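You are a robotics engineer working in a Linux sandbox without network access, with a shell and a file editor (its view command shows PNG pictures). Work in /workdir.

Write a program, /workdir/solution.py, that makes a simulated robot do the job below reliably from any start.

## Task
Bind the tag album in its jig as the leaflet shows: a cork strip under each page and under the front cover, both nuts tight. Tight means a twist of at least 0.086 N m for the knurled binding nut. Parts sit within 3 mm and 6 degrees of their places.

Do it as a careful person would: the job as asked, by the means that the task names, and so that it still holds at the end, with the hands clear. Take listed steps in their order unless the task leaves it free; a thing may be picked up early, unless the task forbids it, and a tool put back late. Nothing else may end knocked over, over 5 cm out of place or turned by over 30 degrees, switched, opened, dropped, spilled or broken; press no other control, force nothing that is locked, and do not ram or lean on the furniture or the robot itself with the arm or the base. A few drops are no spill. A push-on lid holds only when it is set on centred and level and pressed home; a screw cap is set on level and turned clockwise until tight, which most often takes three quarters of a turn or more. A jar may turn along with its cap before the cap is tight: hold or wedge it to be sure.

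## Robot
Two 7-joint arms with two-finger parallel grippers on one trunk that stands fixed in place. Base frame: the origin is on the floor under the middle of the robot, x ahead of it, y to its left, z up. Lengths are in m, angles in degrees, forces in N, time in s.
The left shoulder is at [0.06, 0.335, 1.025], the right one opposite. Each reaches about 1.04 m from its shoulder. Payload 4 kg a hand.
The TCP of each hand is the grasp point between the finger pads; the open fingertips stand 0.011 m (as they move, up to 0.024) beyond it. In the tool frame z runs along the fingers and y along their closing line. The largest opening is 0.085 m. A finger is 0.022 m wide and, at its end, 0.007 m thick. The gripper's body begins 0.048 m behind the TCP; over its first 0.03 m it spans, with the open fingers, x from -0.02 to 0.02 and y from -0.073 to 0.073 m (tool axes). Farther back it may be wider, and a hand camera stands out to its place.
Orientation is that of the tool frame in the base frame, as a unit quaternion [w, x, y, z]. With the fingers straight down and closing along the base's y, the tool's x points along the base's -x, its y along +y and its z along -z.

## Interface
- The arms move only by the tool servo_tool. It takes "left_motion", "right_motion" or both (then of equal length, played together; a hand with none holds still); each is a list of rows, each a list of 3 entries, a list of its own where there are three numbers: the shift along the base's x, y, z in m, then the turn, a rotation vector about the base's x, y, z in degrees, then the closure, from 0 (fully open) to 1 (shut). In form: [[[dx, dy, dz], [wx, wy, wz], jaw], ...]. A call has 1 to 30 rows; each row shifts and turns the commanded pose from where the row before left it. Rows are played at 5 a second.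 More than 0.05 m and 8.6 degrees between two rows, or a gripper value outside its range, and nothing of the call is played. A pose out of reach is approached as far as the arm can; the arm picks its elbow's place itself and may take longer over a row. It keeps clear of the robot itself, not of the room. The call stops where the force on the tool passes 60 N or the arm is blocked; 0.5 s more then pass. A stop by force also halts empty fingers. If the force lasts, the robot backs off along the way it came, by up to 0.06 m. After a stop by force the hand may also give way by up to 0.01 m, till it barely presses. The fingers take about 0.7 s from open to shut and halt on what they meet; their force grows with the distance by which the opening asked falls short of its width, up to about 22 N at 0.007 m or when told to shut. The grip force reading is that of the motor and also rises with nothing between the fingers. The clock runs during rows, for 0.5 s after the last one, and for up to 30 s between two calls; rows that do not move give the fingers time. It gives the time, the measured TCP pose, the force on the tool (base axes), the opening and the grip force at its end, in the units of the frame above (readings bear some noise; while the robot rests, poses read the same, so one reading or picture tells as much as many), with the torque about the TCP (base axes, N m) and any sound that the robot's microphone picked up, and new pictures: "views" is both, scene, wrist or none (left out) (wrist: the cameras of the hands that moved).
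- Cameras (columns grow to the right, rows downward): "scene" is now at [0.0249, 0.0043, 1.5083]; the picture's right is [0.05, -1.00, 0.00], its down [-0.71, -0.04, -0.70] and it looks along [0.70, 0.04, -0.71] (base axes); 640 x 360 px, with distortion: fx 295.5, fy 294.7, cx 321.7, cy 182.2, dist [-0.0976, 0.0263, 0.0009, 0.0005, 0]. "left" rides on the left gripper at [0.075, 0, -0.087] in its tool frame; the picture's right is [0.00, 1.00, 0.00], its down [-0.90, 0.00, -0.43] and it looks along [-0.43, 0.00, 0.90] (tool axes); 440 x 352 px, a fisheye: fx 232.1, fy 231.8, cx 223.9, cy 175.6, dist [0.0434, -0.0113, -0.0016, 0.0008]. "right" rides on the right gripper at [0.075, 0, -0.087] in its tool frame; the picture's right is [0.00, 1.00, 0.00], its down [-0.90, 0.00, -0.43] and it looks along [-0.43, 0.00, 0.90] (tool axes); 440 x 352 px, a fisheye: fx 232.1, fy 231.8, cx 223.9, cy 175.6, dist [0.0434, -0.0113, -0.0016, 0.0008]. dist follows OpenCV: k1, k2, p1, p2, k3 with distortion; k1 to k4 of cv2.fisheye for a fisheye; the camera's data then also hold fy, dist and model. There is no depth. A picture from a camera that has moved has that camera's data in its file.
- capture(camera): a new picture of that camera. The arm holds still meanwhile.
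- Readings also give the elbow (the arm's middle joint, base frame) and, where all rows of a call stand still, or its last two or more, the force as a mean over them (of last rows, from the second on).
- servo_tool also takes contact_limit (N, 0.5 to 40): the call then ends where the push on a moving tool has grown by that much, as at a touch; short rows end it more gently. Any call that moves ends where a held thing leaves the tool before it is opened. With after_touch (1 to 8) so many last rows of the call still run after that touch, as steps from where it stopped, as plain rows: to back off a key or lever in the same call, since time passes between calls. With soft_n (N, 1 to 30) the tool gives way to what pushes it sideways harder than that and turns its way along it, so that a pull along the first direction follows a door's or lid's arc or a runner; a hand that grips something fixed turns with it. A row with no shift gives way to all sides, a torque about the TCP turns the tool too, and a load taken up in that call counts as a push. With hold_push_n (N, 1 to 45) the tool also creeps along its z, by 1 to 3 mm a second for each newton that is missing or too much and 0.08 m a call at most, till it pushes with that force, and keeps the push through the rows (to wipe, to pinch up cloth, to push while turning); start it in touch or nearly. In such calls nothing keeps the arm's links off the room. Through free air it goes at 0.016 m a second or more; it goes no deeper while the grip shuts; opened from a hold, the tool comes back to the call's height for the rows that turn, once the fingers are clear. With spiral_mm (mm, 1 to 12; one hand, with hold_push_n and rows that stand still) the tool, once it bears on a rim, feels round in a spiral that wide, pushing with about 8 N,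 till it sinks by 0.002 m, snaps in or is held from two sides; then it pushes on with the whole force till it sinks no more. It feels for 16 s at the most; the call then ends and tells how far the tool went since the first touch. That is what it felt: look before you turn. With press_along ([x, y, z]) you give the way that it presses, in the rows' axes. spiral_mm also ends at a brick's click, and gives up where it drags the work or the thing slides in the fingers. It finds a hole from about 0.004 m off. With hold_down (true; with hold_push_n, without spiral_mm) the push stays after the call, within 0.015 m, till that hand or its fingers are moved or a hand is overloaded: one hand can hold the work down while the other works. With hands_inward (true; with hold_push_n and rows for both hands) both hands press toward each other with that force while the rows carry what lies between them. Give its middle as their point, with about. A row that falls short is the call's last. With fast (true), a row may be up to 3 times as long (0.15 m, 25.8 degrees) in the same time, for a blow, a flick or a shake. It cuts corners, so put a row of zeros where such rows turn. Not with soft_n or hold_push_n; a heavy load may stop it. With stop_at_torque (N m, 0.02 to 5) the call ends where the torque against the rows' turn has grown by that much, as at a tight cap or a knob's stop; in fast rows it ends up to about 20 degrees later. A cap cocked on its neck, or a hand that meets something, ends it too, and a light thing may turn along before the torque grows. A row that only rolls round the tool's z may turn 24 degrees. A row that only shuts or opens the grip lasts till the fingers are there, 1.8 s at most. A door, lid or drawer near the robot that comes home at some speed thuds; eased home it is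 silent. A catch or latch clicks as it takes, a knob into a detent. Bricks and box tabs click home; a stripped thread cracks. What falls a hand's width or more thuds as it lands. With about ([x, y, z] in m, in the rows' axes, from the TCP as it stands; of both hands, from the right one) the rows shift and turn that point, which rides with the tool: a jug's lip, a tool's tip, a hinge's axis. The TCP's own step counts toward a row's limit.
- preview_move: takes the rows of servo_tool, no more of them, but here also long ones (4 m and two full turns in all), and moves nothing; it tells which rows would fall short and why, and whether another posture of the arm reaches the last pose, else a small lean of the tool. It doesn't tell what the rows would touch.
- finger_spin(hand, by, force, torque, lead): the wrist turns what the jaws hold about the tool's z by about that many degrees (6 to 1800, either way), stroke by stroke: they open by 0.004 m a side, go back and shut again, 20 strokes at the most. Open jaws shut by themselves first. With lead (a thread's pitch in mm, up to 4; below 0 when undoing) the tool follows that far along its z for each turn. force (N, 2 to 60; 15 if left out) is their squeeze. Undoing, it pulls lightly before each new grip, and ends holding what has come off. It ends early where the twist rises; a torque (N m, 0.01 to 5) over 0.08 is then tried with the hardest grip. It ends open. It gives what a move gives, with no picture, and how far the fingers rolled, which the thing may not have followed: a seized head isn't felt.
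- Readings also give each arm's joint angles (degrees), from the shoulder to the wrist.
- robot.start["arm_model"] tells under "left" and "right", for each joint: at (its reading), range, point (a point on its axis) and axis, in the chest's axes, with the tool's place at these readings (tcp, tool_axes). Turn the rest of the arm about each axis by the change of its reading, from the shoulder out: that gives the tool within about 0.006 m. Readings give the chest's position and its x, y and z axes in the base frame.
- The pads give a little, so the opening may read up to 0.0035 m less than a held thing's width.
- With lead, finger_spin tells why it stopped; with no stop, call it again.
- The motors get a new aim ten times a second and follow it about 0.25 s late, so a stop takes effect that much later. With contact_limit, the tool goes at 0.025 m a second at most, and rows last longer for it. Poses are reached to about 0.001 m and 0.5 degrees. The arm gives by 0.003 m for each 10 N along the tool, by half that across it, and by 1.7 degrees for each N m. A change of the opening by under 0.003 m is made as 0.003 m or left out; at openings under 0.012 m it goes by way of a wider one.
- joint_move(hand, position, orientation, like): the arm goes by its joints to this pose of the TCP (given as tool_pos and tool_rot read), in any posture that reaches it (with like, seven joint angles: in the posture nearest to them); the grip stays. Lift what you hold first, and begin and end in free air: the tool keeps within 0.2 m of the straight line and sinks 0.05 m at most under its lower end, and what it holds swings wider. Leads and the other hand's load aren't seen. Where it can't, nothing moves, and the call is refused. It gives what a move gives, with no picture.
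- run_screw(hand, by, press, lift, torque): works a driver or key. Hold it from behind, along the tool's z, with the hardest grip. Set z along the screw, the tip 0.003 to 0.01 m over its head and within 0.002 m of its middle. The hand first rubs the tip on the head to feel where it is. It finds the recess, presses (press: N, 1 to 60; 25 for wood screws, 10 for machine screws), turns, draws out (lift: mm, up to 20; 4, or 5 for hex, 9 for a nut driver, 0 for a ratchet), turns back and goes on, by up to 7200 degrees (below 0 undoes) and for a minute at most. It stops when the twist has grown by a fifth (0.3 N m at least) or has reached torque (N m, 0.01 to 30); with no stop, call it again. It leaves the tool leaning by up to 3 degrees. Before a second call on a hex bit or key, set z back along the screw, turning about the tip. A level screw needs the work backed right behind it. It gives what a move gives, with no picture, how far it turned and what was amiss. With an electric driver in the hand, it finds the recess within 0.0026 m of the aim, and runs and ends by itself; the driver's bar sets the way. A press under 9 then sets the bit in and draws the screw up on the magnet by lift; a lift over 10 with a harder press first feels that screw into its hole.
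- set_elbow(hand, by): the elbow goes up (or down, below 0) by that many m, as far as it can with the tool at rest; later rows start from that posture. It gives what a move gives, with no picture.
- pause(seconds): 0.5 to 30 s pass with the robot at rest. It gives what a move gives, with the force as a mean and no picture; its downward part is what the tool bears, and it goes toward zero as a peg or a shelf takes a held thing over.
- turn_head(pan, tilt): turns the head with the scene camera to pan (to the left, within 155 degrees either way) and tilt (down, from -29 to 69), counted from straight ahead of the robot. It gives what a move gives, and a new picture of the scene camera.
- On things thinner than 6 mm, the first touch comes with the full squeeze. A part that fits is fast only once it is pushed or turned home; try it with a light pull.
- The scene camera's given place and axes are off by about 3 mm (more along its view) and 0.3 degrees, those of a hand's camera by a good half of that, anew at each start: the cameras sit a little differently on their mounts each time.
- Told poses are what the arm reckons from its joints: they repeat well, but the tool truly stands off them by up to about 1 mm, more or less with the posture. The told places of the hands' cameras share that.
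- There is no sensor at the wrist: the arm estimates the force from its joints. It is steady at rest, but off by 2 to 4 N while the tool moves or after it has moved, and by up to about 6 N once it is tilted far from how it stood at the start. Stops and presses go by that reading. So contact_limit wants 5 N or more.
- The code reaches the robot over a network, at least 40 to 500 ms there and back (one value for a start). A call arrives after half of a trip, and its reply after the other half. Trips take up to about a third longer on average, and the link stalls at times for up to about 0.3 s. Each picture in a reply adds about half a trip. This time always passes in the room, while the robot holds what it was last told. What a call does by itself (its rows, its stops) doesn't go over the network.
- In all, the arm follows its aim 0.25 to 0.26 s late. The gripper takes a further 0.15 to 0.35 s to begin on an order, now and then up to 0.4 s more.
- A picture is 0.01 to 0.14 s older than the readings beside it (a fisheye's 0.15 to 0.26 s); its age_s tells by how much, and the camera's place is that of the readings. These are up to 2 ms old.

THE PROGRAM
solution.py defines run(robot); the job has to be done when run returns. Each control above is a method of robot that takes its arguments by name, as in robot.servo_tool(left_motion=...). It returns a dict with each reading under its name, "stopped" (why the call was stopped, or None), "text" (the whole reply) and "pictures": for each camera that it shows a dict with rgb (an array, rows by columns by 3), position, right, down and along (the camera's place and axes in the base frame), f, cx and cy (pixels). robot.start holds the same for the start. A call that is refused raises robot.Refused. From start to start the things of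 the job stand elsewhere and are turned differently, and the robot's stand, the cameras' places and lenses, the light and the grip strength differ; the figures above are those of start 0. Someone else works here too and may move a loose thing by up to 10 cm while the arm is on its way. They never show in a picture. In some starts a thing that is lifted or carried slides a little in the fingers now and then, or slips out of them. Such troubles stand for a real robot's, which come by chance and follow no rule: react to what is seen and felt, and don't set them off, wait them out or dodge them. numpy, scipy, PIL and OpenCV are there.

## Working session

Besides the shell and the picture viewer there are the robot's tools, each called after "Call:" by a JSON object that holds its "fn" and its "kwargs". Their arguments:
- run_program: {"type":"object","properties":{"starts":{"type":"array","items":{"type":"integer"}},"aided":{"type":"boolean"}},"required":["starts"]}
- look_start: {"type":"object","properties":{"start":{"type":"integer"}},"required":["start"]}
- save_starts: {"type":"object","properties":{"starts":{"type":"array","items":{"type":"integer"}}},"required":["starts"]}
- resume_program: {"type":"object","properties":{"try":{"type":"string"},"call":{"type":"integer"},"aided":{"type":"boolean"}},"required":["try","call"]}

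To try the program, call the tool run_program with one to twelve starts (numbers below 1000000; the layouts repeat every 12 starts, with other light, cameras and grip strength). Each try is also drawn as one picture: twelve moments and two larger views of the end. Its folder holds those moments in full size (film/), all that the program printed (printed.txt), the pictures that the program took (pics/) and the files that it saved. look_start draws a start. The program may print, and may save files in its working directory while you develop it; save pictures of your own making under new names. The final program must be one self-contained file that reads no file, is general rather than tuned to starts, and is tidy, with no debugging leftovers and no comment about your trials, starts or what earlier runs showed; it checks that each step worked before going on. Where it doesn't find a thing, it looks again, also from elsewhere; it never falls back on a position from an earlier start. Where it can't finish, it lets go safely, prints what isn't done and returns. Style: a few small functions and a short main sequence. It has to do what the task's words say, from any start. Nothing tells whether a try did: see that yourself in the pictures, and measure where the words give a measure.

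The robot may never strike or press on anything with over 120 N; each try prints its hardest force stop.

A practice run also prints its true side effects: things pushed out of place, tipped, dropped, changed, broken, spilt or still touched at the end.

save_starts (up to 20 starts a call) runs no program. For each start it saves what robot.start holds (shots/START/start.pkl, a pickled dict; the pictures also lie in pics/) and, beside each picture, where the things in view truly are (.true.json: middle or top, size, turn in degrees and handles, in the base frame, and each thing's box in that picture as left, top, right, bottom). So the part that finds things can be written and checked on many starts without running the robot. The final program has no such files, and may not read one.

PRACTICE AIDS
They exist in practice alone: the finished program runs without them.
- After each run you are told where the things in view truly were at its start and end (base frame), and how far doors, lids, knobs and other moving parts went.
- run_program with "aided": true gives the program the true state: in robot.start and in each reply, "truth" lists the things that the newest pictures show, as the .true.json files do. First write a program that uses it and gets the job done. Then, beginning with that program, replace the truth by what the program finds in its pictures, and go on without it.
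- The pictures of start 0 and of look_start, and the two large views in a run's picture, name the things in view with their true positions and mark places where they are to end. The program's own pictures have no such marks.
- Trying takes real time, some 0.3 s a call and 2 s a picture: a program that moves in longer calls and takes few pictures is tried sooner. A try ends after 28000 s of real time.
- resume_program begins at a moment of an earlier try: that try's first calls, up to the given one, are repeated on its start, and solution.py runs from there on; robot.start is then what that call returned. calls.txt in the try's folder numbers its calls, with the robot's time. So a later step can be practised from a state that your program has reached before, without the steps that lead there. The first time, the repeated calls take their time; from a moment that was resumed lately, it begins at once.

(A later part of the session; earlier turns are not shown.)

```bash
cd /workdir && ls . src dev runs | head -100 && wc -l src/*.py && cat src/a_vision.py
```

```text
.:
dev
pics
runs
shots
solution.py
src
start0

dev:
armerr.py
base.py
build.sh
clampfit.py
clampfit2.py
colstat.py
cum.py
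ed.py
explore1.py
explore2.py
explore3.py
explore4.py
explore5.py
explore6.py
explore7.py
geo.py
hooks.py
layouts.py
lg.py
roundfit.py
sheet.py
src_v1
src_v2
src_v3
t1.py
t10.py
t11.py
t2.py
t3.py
t4.py
t5.py
t6.py
t7.py
t8.py
t9.py
tex.py
thr.py
v0.py
wrap.py
zoomposts.py

runs:
002_start1
003_start0
004_start0
005_start0
005_start1
005_start10
005_start11
005_start2
005_start3
005_start4
005_start5
005_start6
005_start7
005_start8
005_start9
006_start8
007_start8
008_start8
009_start8
010_start1
010_start2
010_start5
010_start8
011_start8
012_start12
012_start13
012_start14
012_start15
013_start15
013_start16
013_start17
013_start18
014_start15
014_start16
014_start18
014_start19
014_start20
014_start21
014_start22
014_start23

src:
a_vision.py
b_arm.py
c_bench.py
d_job.py
  370 src/a_vision.py
  188 src/b_arm.py
  187 src/c_bench.py
  443 src/d_job.py
 1188 total
"""Bind the tag album in its jig.

Poses are 4 x 4 matrices along the base's axes, in metres, with heights counted from the
work top. The frame of a part lies in the middle of its underside, with x along its length.
Drawings of parts are in millimetres.
"""
from contextlib import suppress

import cv2
import numpy as np
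from scipy.ndimage import gaussian_filter1d
from scipy.spatial.transform import Rotation

MM = 0.001


# ---------------------------------------------------------------- geometry

def pose(x=0.0, y=0.0, z=0.0, yaw=0.0):
    frame = np.eye(4)
    frame[:3, :3] = Rotation.from_euler('z', yaw, degrees=True).as_matrix()
    frame[:3, 3] = x, y, z
    return frame


def turn(x=0.0, y=0.0, z=0.0):
    frame = np.eye(4)
    frame[:3, :3] = Rotation.from_rotvec([x, y, z], degrees=True).as_matrix()
    return frame


def rotation_vector(frame):
    return Rotation.from_matrix(frame[:3, :3]).as_rotvec(degrees=True)


def moved(frame, shift, rotation):
    """The pose shifted, and turned about its own origin, along and about the base's axes."""
    result = turn(*rotation) @ frame
    result[:3, 3] = frame[:3, 3] + shift
    return result


def mix(a, b, share):
    """The pose that lies this share of the way from a to b."""
    return moved(a, share * (b - a)[:3, 3], share * rotation_vector(b @ np.linalg.inv(a)))


def between(start, end, count=6):
    return [mix(start, end, share) for share in np.linspace(0, 1, count)]


def raised(frame, by):
    return pose(z=by) @ frame


def level(frame, z):
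    return pose(frame[0, 3], frame[1, 3], z, heading(frame))


def place(frame, points):
    return np.asarray(points) @ frame[:3, :3].T + frame[:3, 3]


def heading(frame):
    return np.degrees(np.arctan2(-frame[0, 1], frame[1, 1]))


def tilt(frame):
    return np.degrees(np.arccos(min(1.0, abs(frame[2, 2]))))


def wrap(angle, period=360):
    return (angle + period / 2) % period - period / 2


def apart(a, b):
    return np.hypot(*(a[:2, 3] - b[:2, 3]))


def box(x0, y0, x1, y1):
    return [(x1, y1), (x0, y1), (x0, y0), (x1, y0)]


def circle(x, y, radius):
    angles = np.linspace(0, 2 * np.pi, max(16, int(4 * radius)), endpoint=False)
    return np.c_[x + radius * np.cos(angles), y + radius * np.sin(angles)]


def edge_points(polygon, height):
    """Points along a counter-clockwise polygon, each with its outward normal."""
    corners, rows = np.array(polygon, float), []
    for start, end in zip(corners, np.roll(corners, -1, axis=0)):
        length = np.linalg.norm(end - start)
        along = (end - start) / length
        steps = np.linspace(1.5, length - 1.5, int(length / 1.5)) if length > 5 else [length / 2]
        rows += [[*(start + along * s) * MM, height * MM, along[1], -along[0], 0] for s in steps]
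    return np.array(rows)


# ---------------------------------------------------------------- the parts

class Shape:
    """A flat part: its outline, the marks on its top, and the tint of what lies between them.

    A tint is (log red/green, log blue/green), counted from the tint of the work top.
    """

    def __init__(self, name, outline, height, tint, marks=(), period=360, spread=(0.06, 0.08)):
        self.name, self.tint, self.spread, self.period = name, tint, spread, period
        self.outline, self.marks = np.array(outline, float), [np.array(m, float) for m in marks]
        self.height = height * MM
        self.length, self.width = np.ptp(self.outline, axis=0) * MM
        self.edges = np.vstack([edge_points(p, height) for p in [outline, *marks]])
        self.rim = np.arange(len(self.edges)) < len(edge_points(outline, height))

    def stencil(self, yaw, cell):
        """Weights that reward the part's tint inside the outline and punish it just outside."""
        half = int((np.hypot(self.length, self.width) / 2 + 8 * MM) / cell)
        to_cells = pose(yaw=yaw)[:2, :2].T * MM / cell

        def filled(polygons):
            canvas = np.zeros((2 * half + 1, 2 * half + 1), np.uint8)
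            for polygon in polygons:
                corners = np.round((polygon @ to_cells + half) * 16).astype(np.int32)
                cv2.fillPoly(canvas, [corners], 1, shift=4)
            return canvas

        body = filled([self.outline])
        inside = body & ~filled(self.marks)
        outside = cv2.dilate(body, np.ones((3, 3), np.uint8), iterations=round(5 * MM / cell)) & ~inside
        return (inside / inside.sum() - outside / outside.sum()).astype(np.float32)


TAG = [(65, 28), (-53, 28), (-65, 16), (-65, -16), (-53, -28), (65, -28)]
POSTS = [(-30, 20), (50, 20)]
HOLES = [circle(x, y, 3) for x, y in POSTS]
EYELET = [circle(-56, 0, 6.2), circle(-56, 0, 2.55)]
PHOTO = [[(20.9, 9.6), (-13.0, 7.3), (-11.4, -24.6), (23.4, -22.4)],
         [(-9.0, -21.7), (20.4, -19.3), (14.2, -11.3), (9.2, -14.4), (0.2, -6.7), (-9.2, -16.6)]]
LABEL = [box(-20.2, -20.1, 40, 2)]

BACK = Shape('back cover', TAG, 3, (-0.20, 0.17), EYELET + PHOTO, spread=(0.09, 0.09))
GREEN = Shape('green page', TAG, 3, (-0.16, -0.16), HOLES + EYELET + PHOTO, spread=(0.07, 0.08))
PINK = Shape('pink page', TAG, 3, (0.20, 0.07), HOLES + EYELET + PHOTO)
FRONT = Shape('front cover', TAG, 3, (0.18, -0.32), HOLES + EYELET + LABEL)
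STRIP = Shape('cork strip', box(-52, -7.5, 52, 7.5), 5, (0.24, -0.35),
              [circle(-40, 0, 3), circle(40, 0, 3)], period=180)

BRASS, BRASS_SPREAD = (0.19, -0.78), (0.09, 0.2)
NUT = Shape('nut', circle(0, 0, 10), 13, BRASS, period=1, spread=BRASS_SPREAD)
UPTURNED = Shape('upturned nut', circle(0, 0, 10), 13, BRASS, period=1, spread=BRASS_SPREAD)
LYING = Shape('lying nut', box(-5, -10, 8, 10), 20, BRASS, spread=BRASS_SPREAD)
NUT_DRUMS = ((10, 3, 13), (6.5, 0, 3))     # head and collar: radius, from, to
NUTS = {NUT: pose(),                       # how the nut's body stands in the frame of each stance
        UPTURNED: pose(z=13 * MM) @ turn(y=180),
        LYING: pose(8 * MM, 0, 10 * MM) @ turn(y=-90)}


# ---------------------------------------------------------------- seeing

def tints(rgb):
    smooth = cv2.GaussianBlur(rgb.astype(np.float32), (0, 0), 1.2) + 4
    return np.log(smooth[..., [0, 2]] / smooth[..., [1]])


def commonest_tint(rgb):
    """The tint of the work top, in a picture whose upper half it mostly fills."""
    samples = tints(rgb)[50:170, 40:-40].reshape(-1, 2)
    tint = np.median(samples, axis=0)
    for radius in (0.1, 0.05, 0.03):
        distances = np.linalg.norm(samples - tint, axis=1)
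        tint = np.median(samples[distances <= max(radius, np.median(distances) / 2)], axis=0)
    return tint


class View:
    """A picture of a hand camera, with the means to look up places of the room in it."""

    def __init__(self, picture, origin, tool, gap, neutral):
        self.picture, self.origin, self.tool, self.gap = picture, origin, tool, gap
        self.tints = tints(picture['rgb']) - neutral
        balanced = cv2.GaussianBlur(picture['rgb'] / np.exp([neutral[0], 0, neutral[1]]), (0, 0), 0.6)
        self.colours = (balanced @ np.transpose([[0.3, 0.5, 0.2], [2.5, -2.5, 0], [0, -2.5, 2.5]])).astype(np.float32)
        self.axes = np.array([picture['right'], picture['down'], picture['along']])

    def project(self, points):
        x, y, z = np.moveaxis((points - self.origin) @ self.axes.T, -1, 0)
        radius = np.hypot(x, y) + 1e-12
        angle = np.arctan2(radius, z)
        scale = angle * np.polyval([*self.picture['dist'][::-1], 1], angle ** 2) / radius
        return np.stack([self.picture['f'] * scale * x + self.picture['cx'],
                         self.picture['fy'] * scale * y + self.picture['cy']], axis=-1)

    def sample(self, image, points):
        pixels = self.project(points).astype(np.float32)
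        return cv2.remap(image, pixels[..., 0], pixels[..., 1], cv2.INTER_CUBIC,
                         borderMode=cv2.BORDER_REPLICATE)

    def sees(self, points):
        """Which points lie inside the picture and are not hidden by the hand."""
        middle = np.array(self.colours.shape[1::-1]) / 2
        pixels = self.project(points) - middle
        seen = (np.abs(pixels) < middle - 4).all(-1) & (np.linalg.norm(pixels, axis=-1) < 240)
        to_tool = np.linalg.inv(self.tool)
        eye = place(to_tool, self.origin)
        rays = place(to_tool, points) - eye
        for x, z, y in ((0.012, fingertip(self.gap) + MM, self.gap / 2 - MM),
                        (-0.012, fingertip(self.gap) + MM, self.gap / 2 - MM),
                        (0.02, -0.025, self.gap / 4), (0.02, -0.045, 0)):
            share = (x - eye[0]) / np.minimum(rays[..., 0], -1e-9)
            crossing = eye + share[..., None] * rays
            seen &= ~((share < 1.02) & (crossing[..., 2] < z) & (np.abs(crossing[..., 1]) > y))
        return seen

    def at_height(self, frame, z):
        """The level pose at this height that lies on the same line of sight."""
        ray = frame[:3, 3] - self.origin
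        return pose(*self.origin + ray * (z - self.origin[2]) / ray[2], heading(frame))

    def likeness(self, shape):
        return np.exp(-0.5 * (((self.tints - shape.tint) / shape.spread) ** 2).sum(-1)).astype(np.float32)

    def tinted(self, shape, points):
        """How much the points in view have the shape's tint, from 0 to 1."""
        seen = self.sees(points)
        return (self.sample(self.likeness(shape), points[None])[0] * seen).sum() / max(1, seen.sum())

    def bare(self, grid):
        """Which points of a grid show nothing but the plain work top."""
        grey = np.log(cv2.GaussianBlur(self.colours[..., 0], (0, 0), 0.8) + 4)
        plain = (np.linalg.norm(self.tints, axis=-1) < 0.08) & (np.hypot(*np.gradient(grey)) < 0.025)
        return self.sample(plain.astype(np.float32), grid) > 0.5


def fingertip(gap):
    """How far the fingertips stand beyond the TCP at this opening."""
    return np.interp(gap, [0, 0.0125, 0.0343, 0.0554, 0.0683, 0.085],
                     [0.0235, 0.0238, 0.0226, 0.0194, 0.0163, 0.0107])


def plan(centre, half, z, cell):
    """A level grid of points round a centre; its columns run along x, its rows along y."""
    xs, ys = (np.arange(-h, h + cell / 2, cell) + c for c, h in zip(centre, half))
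    return np.stack([*np.meshgrid(xs, ys), np.full((len(ys), len(xs)), z)], axis=-1)


def sightings(view, shape, centre, half, z, cell=1.5 * MM):
    """Rough poses at which the shape may lie at about this height, the likeliest first."""
    grid = plan(centre, np.add(half, shape.length / 2 + 10 * MM), z + shape.height, cell)
    tinted = view.sample(view.likeness(shape), grid) * view.sees(grid)
    yaws = np.arange(0, shape.period, 4)
    scores = np.array([cv2.filter2D(tinted, -1, shape.stencil(yaw, cell), borderType=cv2.BORDER_CONSTANT)
                       for yaw in yaws])
    best = scores.max(0) * (np.abs(grid[..., :2] - centre) <= half).all(-1)
    found = []
    while best.max() > 0.22 and len(found) < 6:
        row, column = np.unravel_index(best.argmax(), best.shape)
        found.append(pose(*grid[row, column, :2], z, yaws[scores[:, row, column].argmax()]))
        cv2.circle(best, (int(column), int(row)), int(0.9 * shape.width / cell), 0, -1)
    return found


def silhouette(view, shape, frame):
    """The shape's edge points; where a side wall faces the camera, its foot takes the top's place."""
    points, normals = shape.edges[:, :3].copy(), shape.edges[:, 3:]
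    eye = place(np.linalg.inv(frame), view.origin)
    points[shape.rim & (((eye - points) * normals).sum(1) > 0), 2] = 0
    return points, normals


def nearest_edges(view, points, normals, reach):
    """For each point, the place of the clearest edge along its normal, and that edge's contrast."""
    steps = np.arange(-reach - MM, reach + MM, 0.1 * MM)
    colours = view.sample(view.colours, points[:, None] + steps[:, None] * normals[:, None])
    slopes = np.linalg.norm(gaussian_filter1d(colours, 2.5, axis=1, order=1), axis=2)
    peaks = (slopes >= np.roll(slopes, 1, 1)) & (slopes >= np.roll(slopes, -1, 1)) & (np.abs(steps) <= reach)
    weighted = peaks * slopes * np.exp(-(steps / reach) ** 2)
    chosen = weighted.argmax(1)
    rows = np.arange(len(points))
    contrast = (peaks * slopes / (colours[..., 0] + 20))[rows, chosen] * 10
    return points + steps[chosen, None] * normals, contrast


def nudged(frame, step):
    return frame @ pose(*step[:3] * MM) @ turn(*step[3:])


def fit(view, shape, guess, slack, reaches=(3.5, 2.0, 1.2, 1.0)):
    """Lay the shape's edges on those of the picture.

    The slack tells how far the guess may be off (mm along, then degrees about its axes).
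    Gives the pose and the share of the edge points in view that met an edge, with those
    that face along the shape counting as much as those that face across it.
    """
    step = np.zeros(6)
    for reach in reaches:
        frame = nudged(guess, step)
        points, normals = silhouette(view, shape, frame)
        seen = view.sees(place(frame, points))
        if seen.mean() < 0.4:
            return guess, 0.0
        endwise = np.abs(normals[seen, 0]) > 0.7
        points, normals = points[seen], normals[seen] @ frame[:3, :3].T
        world = place(frame, points)
        edges, contrast = nearest_edges(view, world, normals, reach * MM)
        along = view.project(world + np.cross(frame[:3, 2], normals) * 0.1 * MM) - view.project(world)
        across = along[:, ::-1] * [1, -1] / np.linalg.norm(along, axis=1, keepdims=True)
        targets, clear = view.project(edges), contrast > 0.04

        def misses(trial):
            return ((view.project(place(nudged(guess, trial), points)) - targets) * across).sum(1)

        slopes = np.array([misses(step + 0.01 * axis) - misses(step) for axis in np.eye(6)]).T / 0.01
        prior = np.diag(1 / np.square(slack))
        for width in np.array([1.0, 0.7, 0.5, 0.4, 0.4]) * reach:
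            miss = misses(step)
            weighted = slopes.T * (clear / (1 + (miss / width) ** 2) ** 2)
            step = step - np.linalg.solve(weighted @ slopes + prior, weighted @ miss + prior @ step)
    met = clear & (np.abs(misses(step)) < 0.8)
    return nudged(guess, step), np.mean([met[group].sum() / max(1, group.sum()) for group in (endwise, ~endwise)])


def best_fit(view, shape, guesses, slack):
    """The best of the fits from several guesses, or None if the shape is not there."""
    frame, share = max((fit(view, shape, guess, slack) for guess in guesses), key=lambda result: result[1])
    inside = shape.edges[shape.rim, :3] - 4 * MM * shape.edges[shape.rim, 3:]
    return frame if share > 0.7 and view.tinted(shape, place(frame, inside)) > 0.25 else None


def around(frame):
    return [frame @ pose(x * MM, y * MM) for x, y in ((0, 0), (-2.5, 0), (2.5, 0), (0, -1.5), (0, 1.5))]


def overlap(shape, a, b):
    x, y, _ = np.abs(place(np.linalg.inv(a), b[:3, 3]))
    return x < 0.9 * shape.length and y < 0.9 * shape.width


def locate(view, shape, centre, half, z):
    """All parts of this shape that lie flat near a centre, at about this height."""
    slack = (5, 5, 5, 1 if shape is STRIP else 3, 3, 5)
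    found = []
    for guess in sightings(view, shape, centre, half, z):
        if not any(overlap(shape, frame, guess) for frame in found):
            frame = best_fit(view, shape, around(guess), slack)
            found += [] if frame is None else [frame]
    return found


def nut_image(view, body, grid):
    """How far each cell of a level grid is hidden from the camera by a nut with its body in this pose."""
    mask = np.zeros(grid.shape[:2], np.uint8)
    for radius, *heights in NUT_DRUMS:
        rays = place(body, [(x * MM, y * MM, z * MM) for x, y in circle(0, 0, radius) for z in heights]) - view.origin
        spots = view.origin + rays * (grid[0, 0, 2] - view.origin[2]) / rays[:, 2:]
        cells = (spots - grid[0, 0])[:, :2] / (grid[1, 1] - grid[0, 0])[:2]
        cv2.fillConvexPoly(mask, cv2.convexHull(np.round(cells * 16).astype(np.int32)), 1, shift=4)
    return cv2.GaussianBlur(mask.astype(np.float32), (0, 0), 3)


def match_nut(view, spot, cell=0.4 * MM):
    """The stance and pose of the nut that lies near a spot, and how well its outline matches."""
    grid, patch = (plan(spot[:2, 3], (half, half), spot[2, 3] + 8 * MM, cell) for half in (0.016, 0.024))
    yellow = -view.sample(view.tints[..., 1].astype(np.float32), patch)
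    matches = []
    for shape, yaw in [(NUT, 0), (UPTURNED, 0)] + [(LYING, yaw) for yaw in range(0, 360, 6)]:
        image = nut_image(view, pose(*spot[:3, 3], yaw) @ NUTS[shape], grid)
        _, score, _, corner = cv2.minMaxLoc(cv2.matchTemplate(yellow, image, cv2.TM_CCOEFF_NORMED))
        matches.append((score, shape, pose(*spot[:3, 3] + patch[corner[::-1]] - grid[0, 0], yaw)))
    return matches
```

```bash
cd /workdir && cat src/b_arm.py src/c_bench.py
```

```text
# ---------------------------------------------------------------- the arms

REACH = 0.724            # from the shoulder to the wrist, a little short of the stretched arm
HAND_LENGTH = 0.3095     # from the wrist to the TCP
USUAL_TOP = 0.8          # where the search for the work top begins


class Trouble(Exception):
    """A step did not work."""


def hand(frame, lean=0.0):
    """The tool pose that points down on a frame and closes along its y, leaning toward its camera."""
    return frame @ np.diag([-1.0, 1.0, -1.0, 1.0]) @ turn(y=lean)


def backed(tool, by):
    return tool @ pose(z=-by)


def jaw_for(gap):
    return float(np.clip(1 - gap / 0.085, 0, 1))


class Arm:
    """One arm with its gripper and its camera."""

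    def __init__(self, robot, name):
        self.robot, self.name, self.reading = robot, name, robot.start
        self.side = 1 if name == 'left' else -1
        self.top, self.jaw = USUAL_TOP, 0.0
        self.camera_offset, self.neutral = np.zeros(3), None
        self.aim = self.tool     # the commanded pose; the measured one scatters round it
        self.load = None         # while it holds a part: its shape, its pose in the tool, and where it lay

    def call(self, control, **arguments):
        """Run a control; gives the reason if it was stopped."""
        try:
            self.reading = getattr(self.robot, control)(**arguments)
        except self.robot.Refused as refusal:
            raise Trouble(f'{control} was refused: {refusal}')
        return self.reading['stopped']

    @property
    def gap(self):
        return self.reading[f'{self.name}_finger_gap']

    @property
    def tool(self):
        frame = pose(*self.reading[f'{self.name}_tool_pos'])
        frame[:3, :3] = Rotation.from_quat(np.roll(self.reading[f'{self.name}_tool_rot'], -1)).as_matrix()
        return raised(frame, -self.top)

    @property
    def shoulder(self):
        return np.array([0.06, 0.335 * self.side, 1.025 - self.top])

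    def correct_top(self, rise):
        self.top += rise
        self.aim = raised(self.aim, -rise)

    def stretch(self, tool):
        return np.linalg.norm(backed(tool, HAND_LENGTH)[:3, 3] - self.shoulder)

    def roll(self, tool):
        """How far the wrist stands from one end of its turn for this pose, 0 to 360 degrees."""
        x, y, _ = backed(tool, HAND_LENGTH)[:3, 3] - self.shoulder
        return self.side * (heading(tool) - np.degrees(np.arctan2(y, x))) % 360

    def reaches(self, tool, slack=0.0):
        return self.stretch(tool) <= REACH + slack and 25 < self.roll(tool) < 335

    def within_reach(self, tool):
        """The pose, drawn level toward the shoulder as far as is needed."""
        way = self.shoulder[:2] - tool[:2, 3]
        for _ in range(200):
            if self.stretch(tool) <= REACH:
                break
            tool = pose(*way / np.linalg.norm(way) * 2 * MM) @ tool
        return tool

    def leaned(self, tool):
        """The pose, tilted about the TCP toward the shoulder as far as is needed."""
        x, y = self.shoulder[:2] - tool[:2, 3]
        axis = np.array([-y, x, 0]) @ tool[:3, :3] / np.hypot(x, y)
        lean = next((lean for lean in range(25) if self.stretch(tool @ turn(*axis * lean)) <= REACH), 25)
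        return self.within_reach(tool @ turn(*axis * lean))

    def path_to(self, goal, step):
        """Poses along the straight line, rolling the way round that the wrist can go."""
        start = self.aim
        roll = 180 - self.reading[f'{self.name}_joint angles'][6]
        roll += wrap(self.roll(start) - roll)
        axis = np.cross(start[:3, 2], goal[:3, 2])
        lean = np.degrees(axis / np.sinc(np.arctan2(np.linalg.norm(axis), start[:3, 2] @ goal[:3, 2]) / np.pi))
        spin = rotation_vector(np.linalg.inv(turn(*lean) @ start) @ goal)[2]
        spin += 360 * round((self.side * (roll - self.roll(goal)) - spin) / 360)
        shift = goal[:3, 3] - start[:3, 3]
        count = int(max(np.linalg.norm(shift) / step, np.hypot(spin, np.linalg.norm(lean)) / 8)) + 1
        return [moved(start @ turn(z=spin * share), shift * share, lean * share)
                for share in np.arange(1, count + 1) / count]

    def follow(self, path, **options):
        """Go through these poses, in rows of whole tenths of a millimetre; gives the reason if it was stopped."""
        rows, now = [], self.aim
        for frame in path:
            shift = np.round((frame - now)[:3, 3], 4)
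            rotation = np.round(rotation_vector(frame @ np.linalg.inv(now)), 2)
            rows.append([shift.tolist(), rotation.tolist(), self.jaw])
            now = moved(now, shift, rotation)
        for first in range(0, len(rows), 30):
            stopped = self.call('servo_tool', **{f'{self.name}_motion': rows[first:first + 30]}, **options)
            if stopped:
                self.aim = self.tool
                return stopped
        self.aim = now
        return None

    def move(self, goal, step=0.04, gap=None):
        if gap is not None:
            self.jaw = jaw_for(gap)
        stopped = self.follow(self.path_to(goal, step))
        miss = np.linalg.norm((self.tool - goal)[:3, 3])
        self.aim = mix(self.aim, self.tool, 1 if miss > 3 * MM else 0.1)
        if stopped or miss > 8 * MM:
            raise Trouble(f'the {self.name} hand did not arrive: {stopped or "it fell short"}')

    def feel(self, goal, step=0.003, force=6):
        """Move gently; tells whether something was met on the way."""
        return bool(self.follow(self.path_to(goal, step), contact_limit=force))

    def rub(self, tool):
        """Sweep a small star round a pose while sinking from just under it, to bring holes over posts."""
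        corners = [self.aim]
        for corner in range(8):
            angle, radius = np.radians(90 + 154 * corner), 1.5 * MM * (corner < 7)
            corners.append(tool @ pose(radius * np.cos(angle), radius * np.sin(angle), (0.6 + 0.12 * corner) * MM))
        self.follow([frame for start, end in zip(corners, corners[1:]) for frame in between(start, end, 4)[1:]])

    def grip(self, gap):
        self.jaw = jaw_for(gap)
        self.follow([self.aim])

    def look(self):
        self.call('pause', seconds=0.5)
        picture = self.robot.capture(camera=self.name)['pictures'][self.name]
        if self.neutral is None:
            self.neutral = commonest_tint(picture['rgb'])
        origin = picture['position'] - np.array([0, 0, self.top]) + self.tool[:3, :3] @ self.camera_offset
        return View(picture, origin, self.tool, self.gap, self.neutral)

    def touch(self, spot):
        """The height at which the shut fingertips meet what lies at about this spot."""
        tool = raised(hand(spot), fingertip(0))
        self.move(raised(tool, 0.02), gap=0)
        self.move(raised(tool, 0.01))
        heights = []
        while len(heights) < 2 or abs(heights[-1] - heights[-2]) > 0.7 * MM:
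            if len(heights) > 5 or not self.feel(raised(tool, -0.012), step=1.2 * MM):
                raise Trouble('the fingertips found no firm surface')
            heights.append(self.tool[2, 3] - fingertip(0))
            self.move(raised(self.aim, 4 * MM))
        return heights[-1] + 0.7 * MM

    def unfold(self):
        """Go to the posture from which the whole bench is worked: elbow up, wrist free to turn."""
        tool = hand(pose(0.45, 0.33 * self.side, 1.03, 90 * self.side))
        orientation = np.roll(Rotation.from_matrix(tool[:3, :3]).as_quat(), 1)
        self.call('joint_move', hand=self.name, position=tool[:3, 3].tolist(),
                  orientation=orientation.tolist(), like=[-10, 15, -10, 90, 3, 75, 85])
        self.aim = self.tool

    def lift(self, by, step=0.04):
        self.move(self.within_reach(raised(self.aim, by)), step)

    def rise(self, height=0.095):
        """Bring the fingertips above the posts."""
        if self.aim[2, 3] < height - 5 * MM:
            self.lift(height - self.aim[2, 3])

    def stand_aside(self):
        """Make room for the other arm."""
        tool = hand(pose(0.56, 0.3 * self.side, 0.13, 200 * self.side))
        if apart(self.tool, tool) > 0.02:
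            self.rise()
            self.move(tool)


# ---------------------------------------------------------------- the bench

JIG_LENGTH, JIG_WIDTH, JIG_HEIGHT = 0.16, 0.072, 0.017
JIG_YAW = -90            # the eyelets point to the robot's left
POST_SHOULDER, POST_TIP = 0.0425, 0.052
CARRY = POST_TIP + 0.016     # the height of a carried part
VIEW = POST_TIP + 0.03       # the height of the TCP for a close look at the pile
REST_HEIGHT = 0.010
LAYERS = (BACK, STRIP, GREEN, STRIP, PINK, STRIP, FRONT)
CELL = 2 * MM
GRID = plan((0.68, 0.02), (0.24, 0.5), 0, CELL)


def footprint(frame, length, width):
    local = np.abs(place(np.linalg.inv(level(frame, 0)), GRID))
    return (local[..., 0] <= length / 2) & (local[..., 1] <= width / 2)


def room_in(free):
    """For each cell its distance from the nearest taken one; below zero inside taken ground."""
    inner, outer = (cv2.distanceTransform(mask.astype(np.uint8), cv2.DIST_L2, 5) for mask in (free, ~free))
    return (inner - outer) * CELL


def room_at(room, points):
    cells = np.round((np.asarray(points)[..., :2] - GRID[0, 0, :2]) / CELL).astype(int)
    return room[np.clip(cells[..., 1], 0, room.shape[0] - 1), np.clip(cells[..., 0], 0, room.shape[1] - 1)]


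class Bench:
    """What is known of the work top: the jig, the pile in it, the loose parts, the free ground."""

    def __init__(self, robot):
        self.left, self.right = self.arms = Arm(robot, 'left'), Arm(robot, 'right')
        self.pile = [(BACK, JIG_HEIGHT)]
        self.jig = self.home = self.spot = self.free = None
        self.loose = []
        self.threaded = False     # whether the next layer may have been left somewhere on the posts

    def use(self, arm):
        """Give the bench to one arm."""
        (self.right if arm is self.left else self.left).stand_aside()
        arm.rise()
        return arm

    @property
    def pile_top(self):
        shape, z = self.pile[-1]
        return z + shape.height

    @property
    def top_page(self):
        return [layer for layer in self.pile if layer[0] is not STRIP][-1]

    def seat(self, shape, z, jig=None):
        """Where a page or a strip lies on the posts at this height."""
        x, y = np.mean(POSTS, axis=0) * MM if shape is STRIP else (0, 0)
        return (self.jig if jig is None else jig) @ pose(x, y, z)

    def post(self, index, z, jig=None):
        return (self.jig if jig is None else jig) @ pose(*np.multiply(POSTS[index], MM), z)

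    def overview(self, arm, y, back=0.13):
        x = 0.72 if self.home is None else self.home[0, 3]
        arm.move(hand(pose(x - back, y, 0.2, 180), lean=15), gap=0.085)
        return arm.look()

    def find_jig(self):
        """Find the back cover, and from its size the height of the work top."""
        for arm, y, back in ((self.left, 0.04, 0.13), (self.right, -0.1, 0.2), (self.left, 0.25, 0.08)):
            view = self.overview(self.use(arm), y, back)
            for rise in sorted(np.arange(-0.12, 0.1, 0.015), key=abs):
                for cover in locate(view, BACK, view.origin[:2], (0.2, 0.25), JIG_HEIGHT + rise):
                    for each in self.arms:
                        each.correct_top(cover[2, 3] - JIG_HEIGHT)
                    self.jig = self.home = level(cover, 0)
                    return
        raise Trouble('the jig with the back cover was not found')

    def survey(self, shift=0.0):
        """Look over the whole top for the jig, the loose parts and the free ground."""
        views = []
        for arm in self.arms:
            self.use(arm)
            views += [self.overview(arm, arm.side * (y + shift), 0.13 + shift) for y in (0.05, 0.27)]
        page, z = self.top_page
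        for view in views[::2]:
            for frame in locate(view, page, view.origin[:2], (0.18, 0.25), z):
                self.jig = level(frame, 0) if apart(frame, self.jig) > 0.008 else self.jig
        self.loose = []
        for shape in self.missing():
            for view in views:
                for frame in locate(view, shape, view.origin[:2], (0.18, 0.19), 0 if shape is NUT else 7 * MM):
                    if not self.on_jig(view.at_height(frame, self.pile_top)):
                        self.remember(view, shape, view.at_height(frame, 0) if shape is NUT else frame)
            for view in views[::2]:
                for frame in locate(view, shape, self.jig[:2, 3], (0.06, 0.1), self.pile_top):
                    if self.astray(shape, view.at_height(frame, self.pile_top)):
                        self.remember(view, shape, view.at_height(frame, self.pile_top) if shape is NUT else frame)
        self.map_ground(views)

    def missing(self):
        """The shapes of the parts that are still to come, the larger first."""
        return [shape for shape in (FRONT, GREEN, PINK, STRIP) if shape in LAYERS[len(self.pile):]] + [NUT]

    def on_jig(self, frame):
        x, y, _ = np.abs(place(np.linalg.inv(self.jig), frame[:3, 3]))
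        return x < JIG_LENGTH / 2 and y < JIG_WIDTH / 2

    def astray(self, shape, frame):
        """Whether a part lies on the jig, but not on its posts."""
        if shape is NUT:
            away = min(apart(frame, self.post(index, 0)) for index in (0, 1))
            return self.on_jig(frame) and len(self.pile) == len(LAYERS) and away > 0.01
        seat = self.seat(shape, 0)
        askew = abs(wrap(heading(frame) - heading(seat), shape.period)) > 6
        return self.on_jig(frame) and (askew or apart(frame, seat) > 0.005)

    def remember(self, view, shape, frame):
        """List a loose part, unless it is a button on the green page, a piece of the cover or a print on the leaflet."""
        ring = place(frame, np.c_[circle(0, 0, 14), np.zeros(56)] * MM)
        ahead, aside = frame[:2, 3] - self.home[:2, 3]
        if (shape is NUT and view.tinted(GREEN, ring) > 0.2) or (ahead > 0.06 and abs(aside) < 0.3):
            return
        for other, known in self.loose:
            if (other is shape or (other, shape) == (FRONT, STRIP)) and overlap(other, known, frame):
                return
        self.loose.append((shape, frame))

    def forget(self, frame):
        self.loose = [(shape, known) for shape, known in self.loose if apart(frame, known) > 0.012]

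    def map_ground(self, views):
        distances = [np.where(view.sees(GRID), np.linalg.norm(GRID - view.origin, axis=-1), 9) for view in views]
        bare = np.choose(np.argmin(distances, axis=0), [view.bare(GRID) for view in views])
        bare &= np.min(distances, axis=0) < 9
        disc = cv2.getStructuringElement(cv2.MORPH_ELLIPSE, (11, 11))
        patches = cv2.connectedComponents(cv2.erode(bare.astype(np.uint8), disc))[1]
        beside_jig = patches[footprint(self.jig, JIG_LENGTH + 0.1, JIG_WIDTH + 0.05) & (patches > 0)]
        self.free = cv2.dilate(np.isin(patches, beside_jig).astype(np.uint8), disc) > 0
        for shape, frame in self.loose:
            self.free |= footprint(frame, 0.05, 0.05) if shape is NUT else False
        self.free |= footprint(self.jig, JIG_LENGTH + 0.035, JIG_WIDTH + 0.03)

    def ground(self, but=None):
        """The free ground, less the jig and the loose parts with the room that fingers need beside them."""
        free = self.free & ~footprint(self.jig, JIG_LENGTH, JIG_WIDTH)
        for shape, frame in self.loose:
            if but is None or apart(frame, but) > 0.012:
                free &= ~footprint(frame, shape.length, shape.width)
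                free &= ~footprint(frame, 0.022, shape.width + (0 if shape is NUT else 0.03))
        return free

    def track(self):
        """The ground that the jig and the fingers on it pass over between its places."""
        stations = between(self.jig, self.spot) + between(self.spot, self.home)
        return np.any([footprint(frame, JIG_LENGTH + 0.01, JIG_WIDTH + 0.04) for frame in stations], axis=0)

    def free_spot(self, arm_list, near, radius, avoid=np.False_):
        """The place nearest to a pose that has this much room round it and is in reach of these arms."""
        room = room_in(self.ground(but=near) & ~avoid)
        cost = np.linalg.norm(GRID[..., :2] - near[:2, 3], axis=-1) + 20 * np.maximum(0, radius - room)
        for arm in arm_list:
            stretch = np.linalg.norm(GRID + [0, 0, HAND_LENGTH + 0.06] - arm.shoulder, axis=-1)
            cost[stretch > REACH] = np.inf
        best = np.unravel_index(cost.argmin(), cost.shape)
        if room[best] < 0.55 * radius:
            raise Trouble('there is no free ground in reach')
        return pose(*GRID[best], heading(near))

    def choose_spot(self):
        """A place for the jig near its home where both hands can stand upright over the posts."""
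        room = room_in(self.free)
        rim = edge_points(np.array(box(-JIG_LENGTH, -JIG_WIDTH, JIG_LENGTH, JIG_WIDTH)) / 2 / MM, 0)[::4, :3]

        def cost(spot):
            work = ((self.left, self.seat(FRONT, VIEW, spot)), (self.left, self.post(0, VIEW, spot)),
                    (self.right, self.seat(STRIP, VIEW, spot)), (self.right, self.post(1, VIEW, spot)))
            stretch = max(arm.stretch(hand(frame)) for arm, frame in work)
            tight = min(room_at(room, place(frame, rim)).min() for frame in between(self.jig, spot, 4)[1:])
            return (apart(spot, self.home) + 2 * max(0, stretch - REACH + 0.02)
                    + 50 * max(0, stretch - REACH + 0.005) + 10 * max(0, 0.005 - tight))

        spots = plan(self.home[:2, 3] - [0.07, 0], (0.08, 0.06), 0, 4 * MM).reshape(-1, 3)
        self.spot = min((pose(*point, JIG_YAW) for point in spots), key=cost)
```

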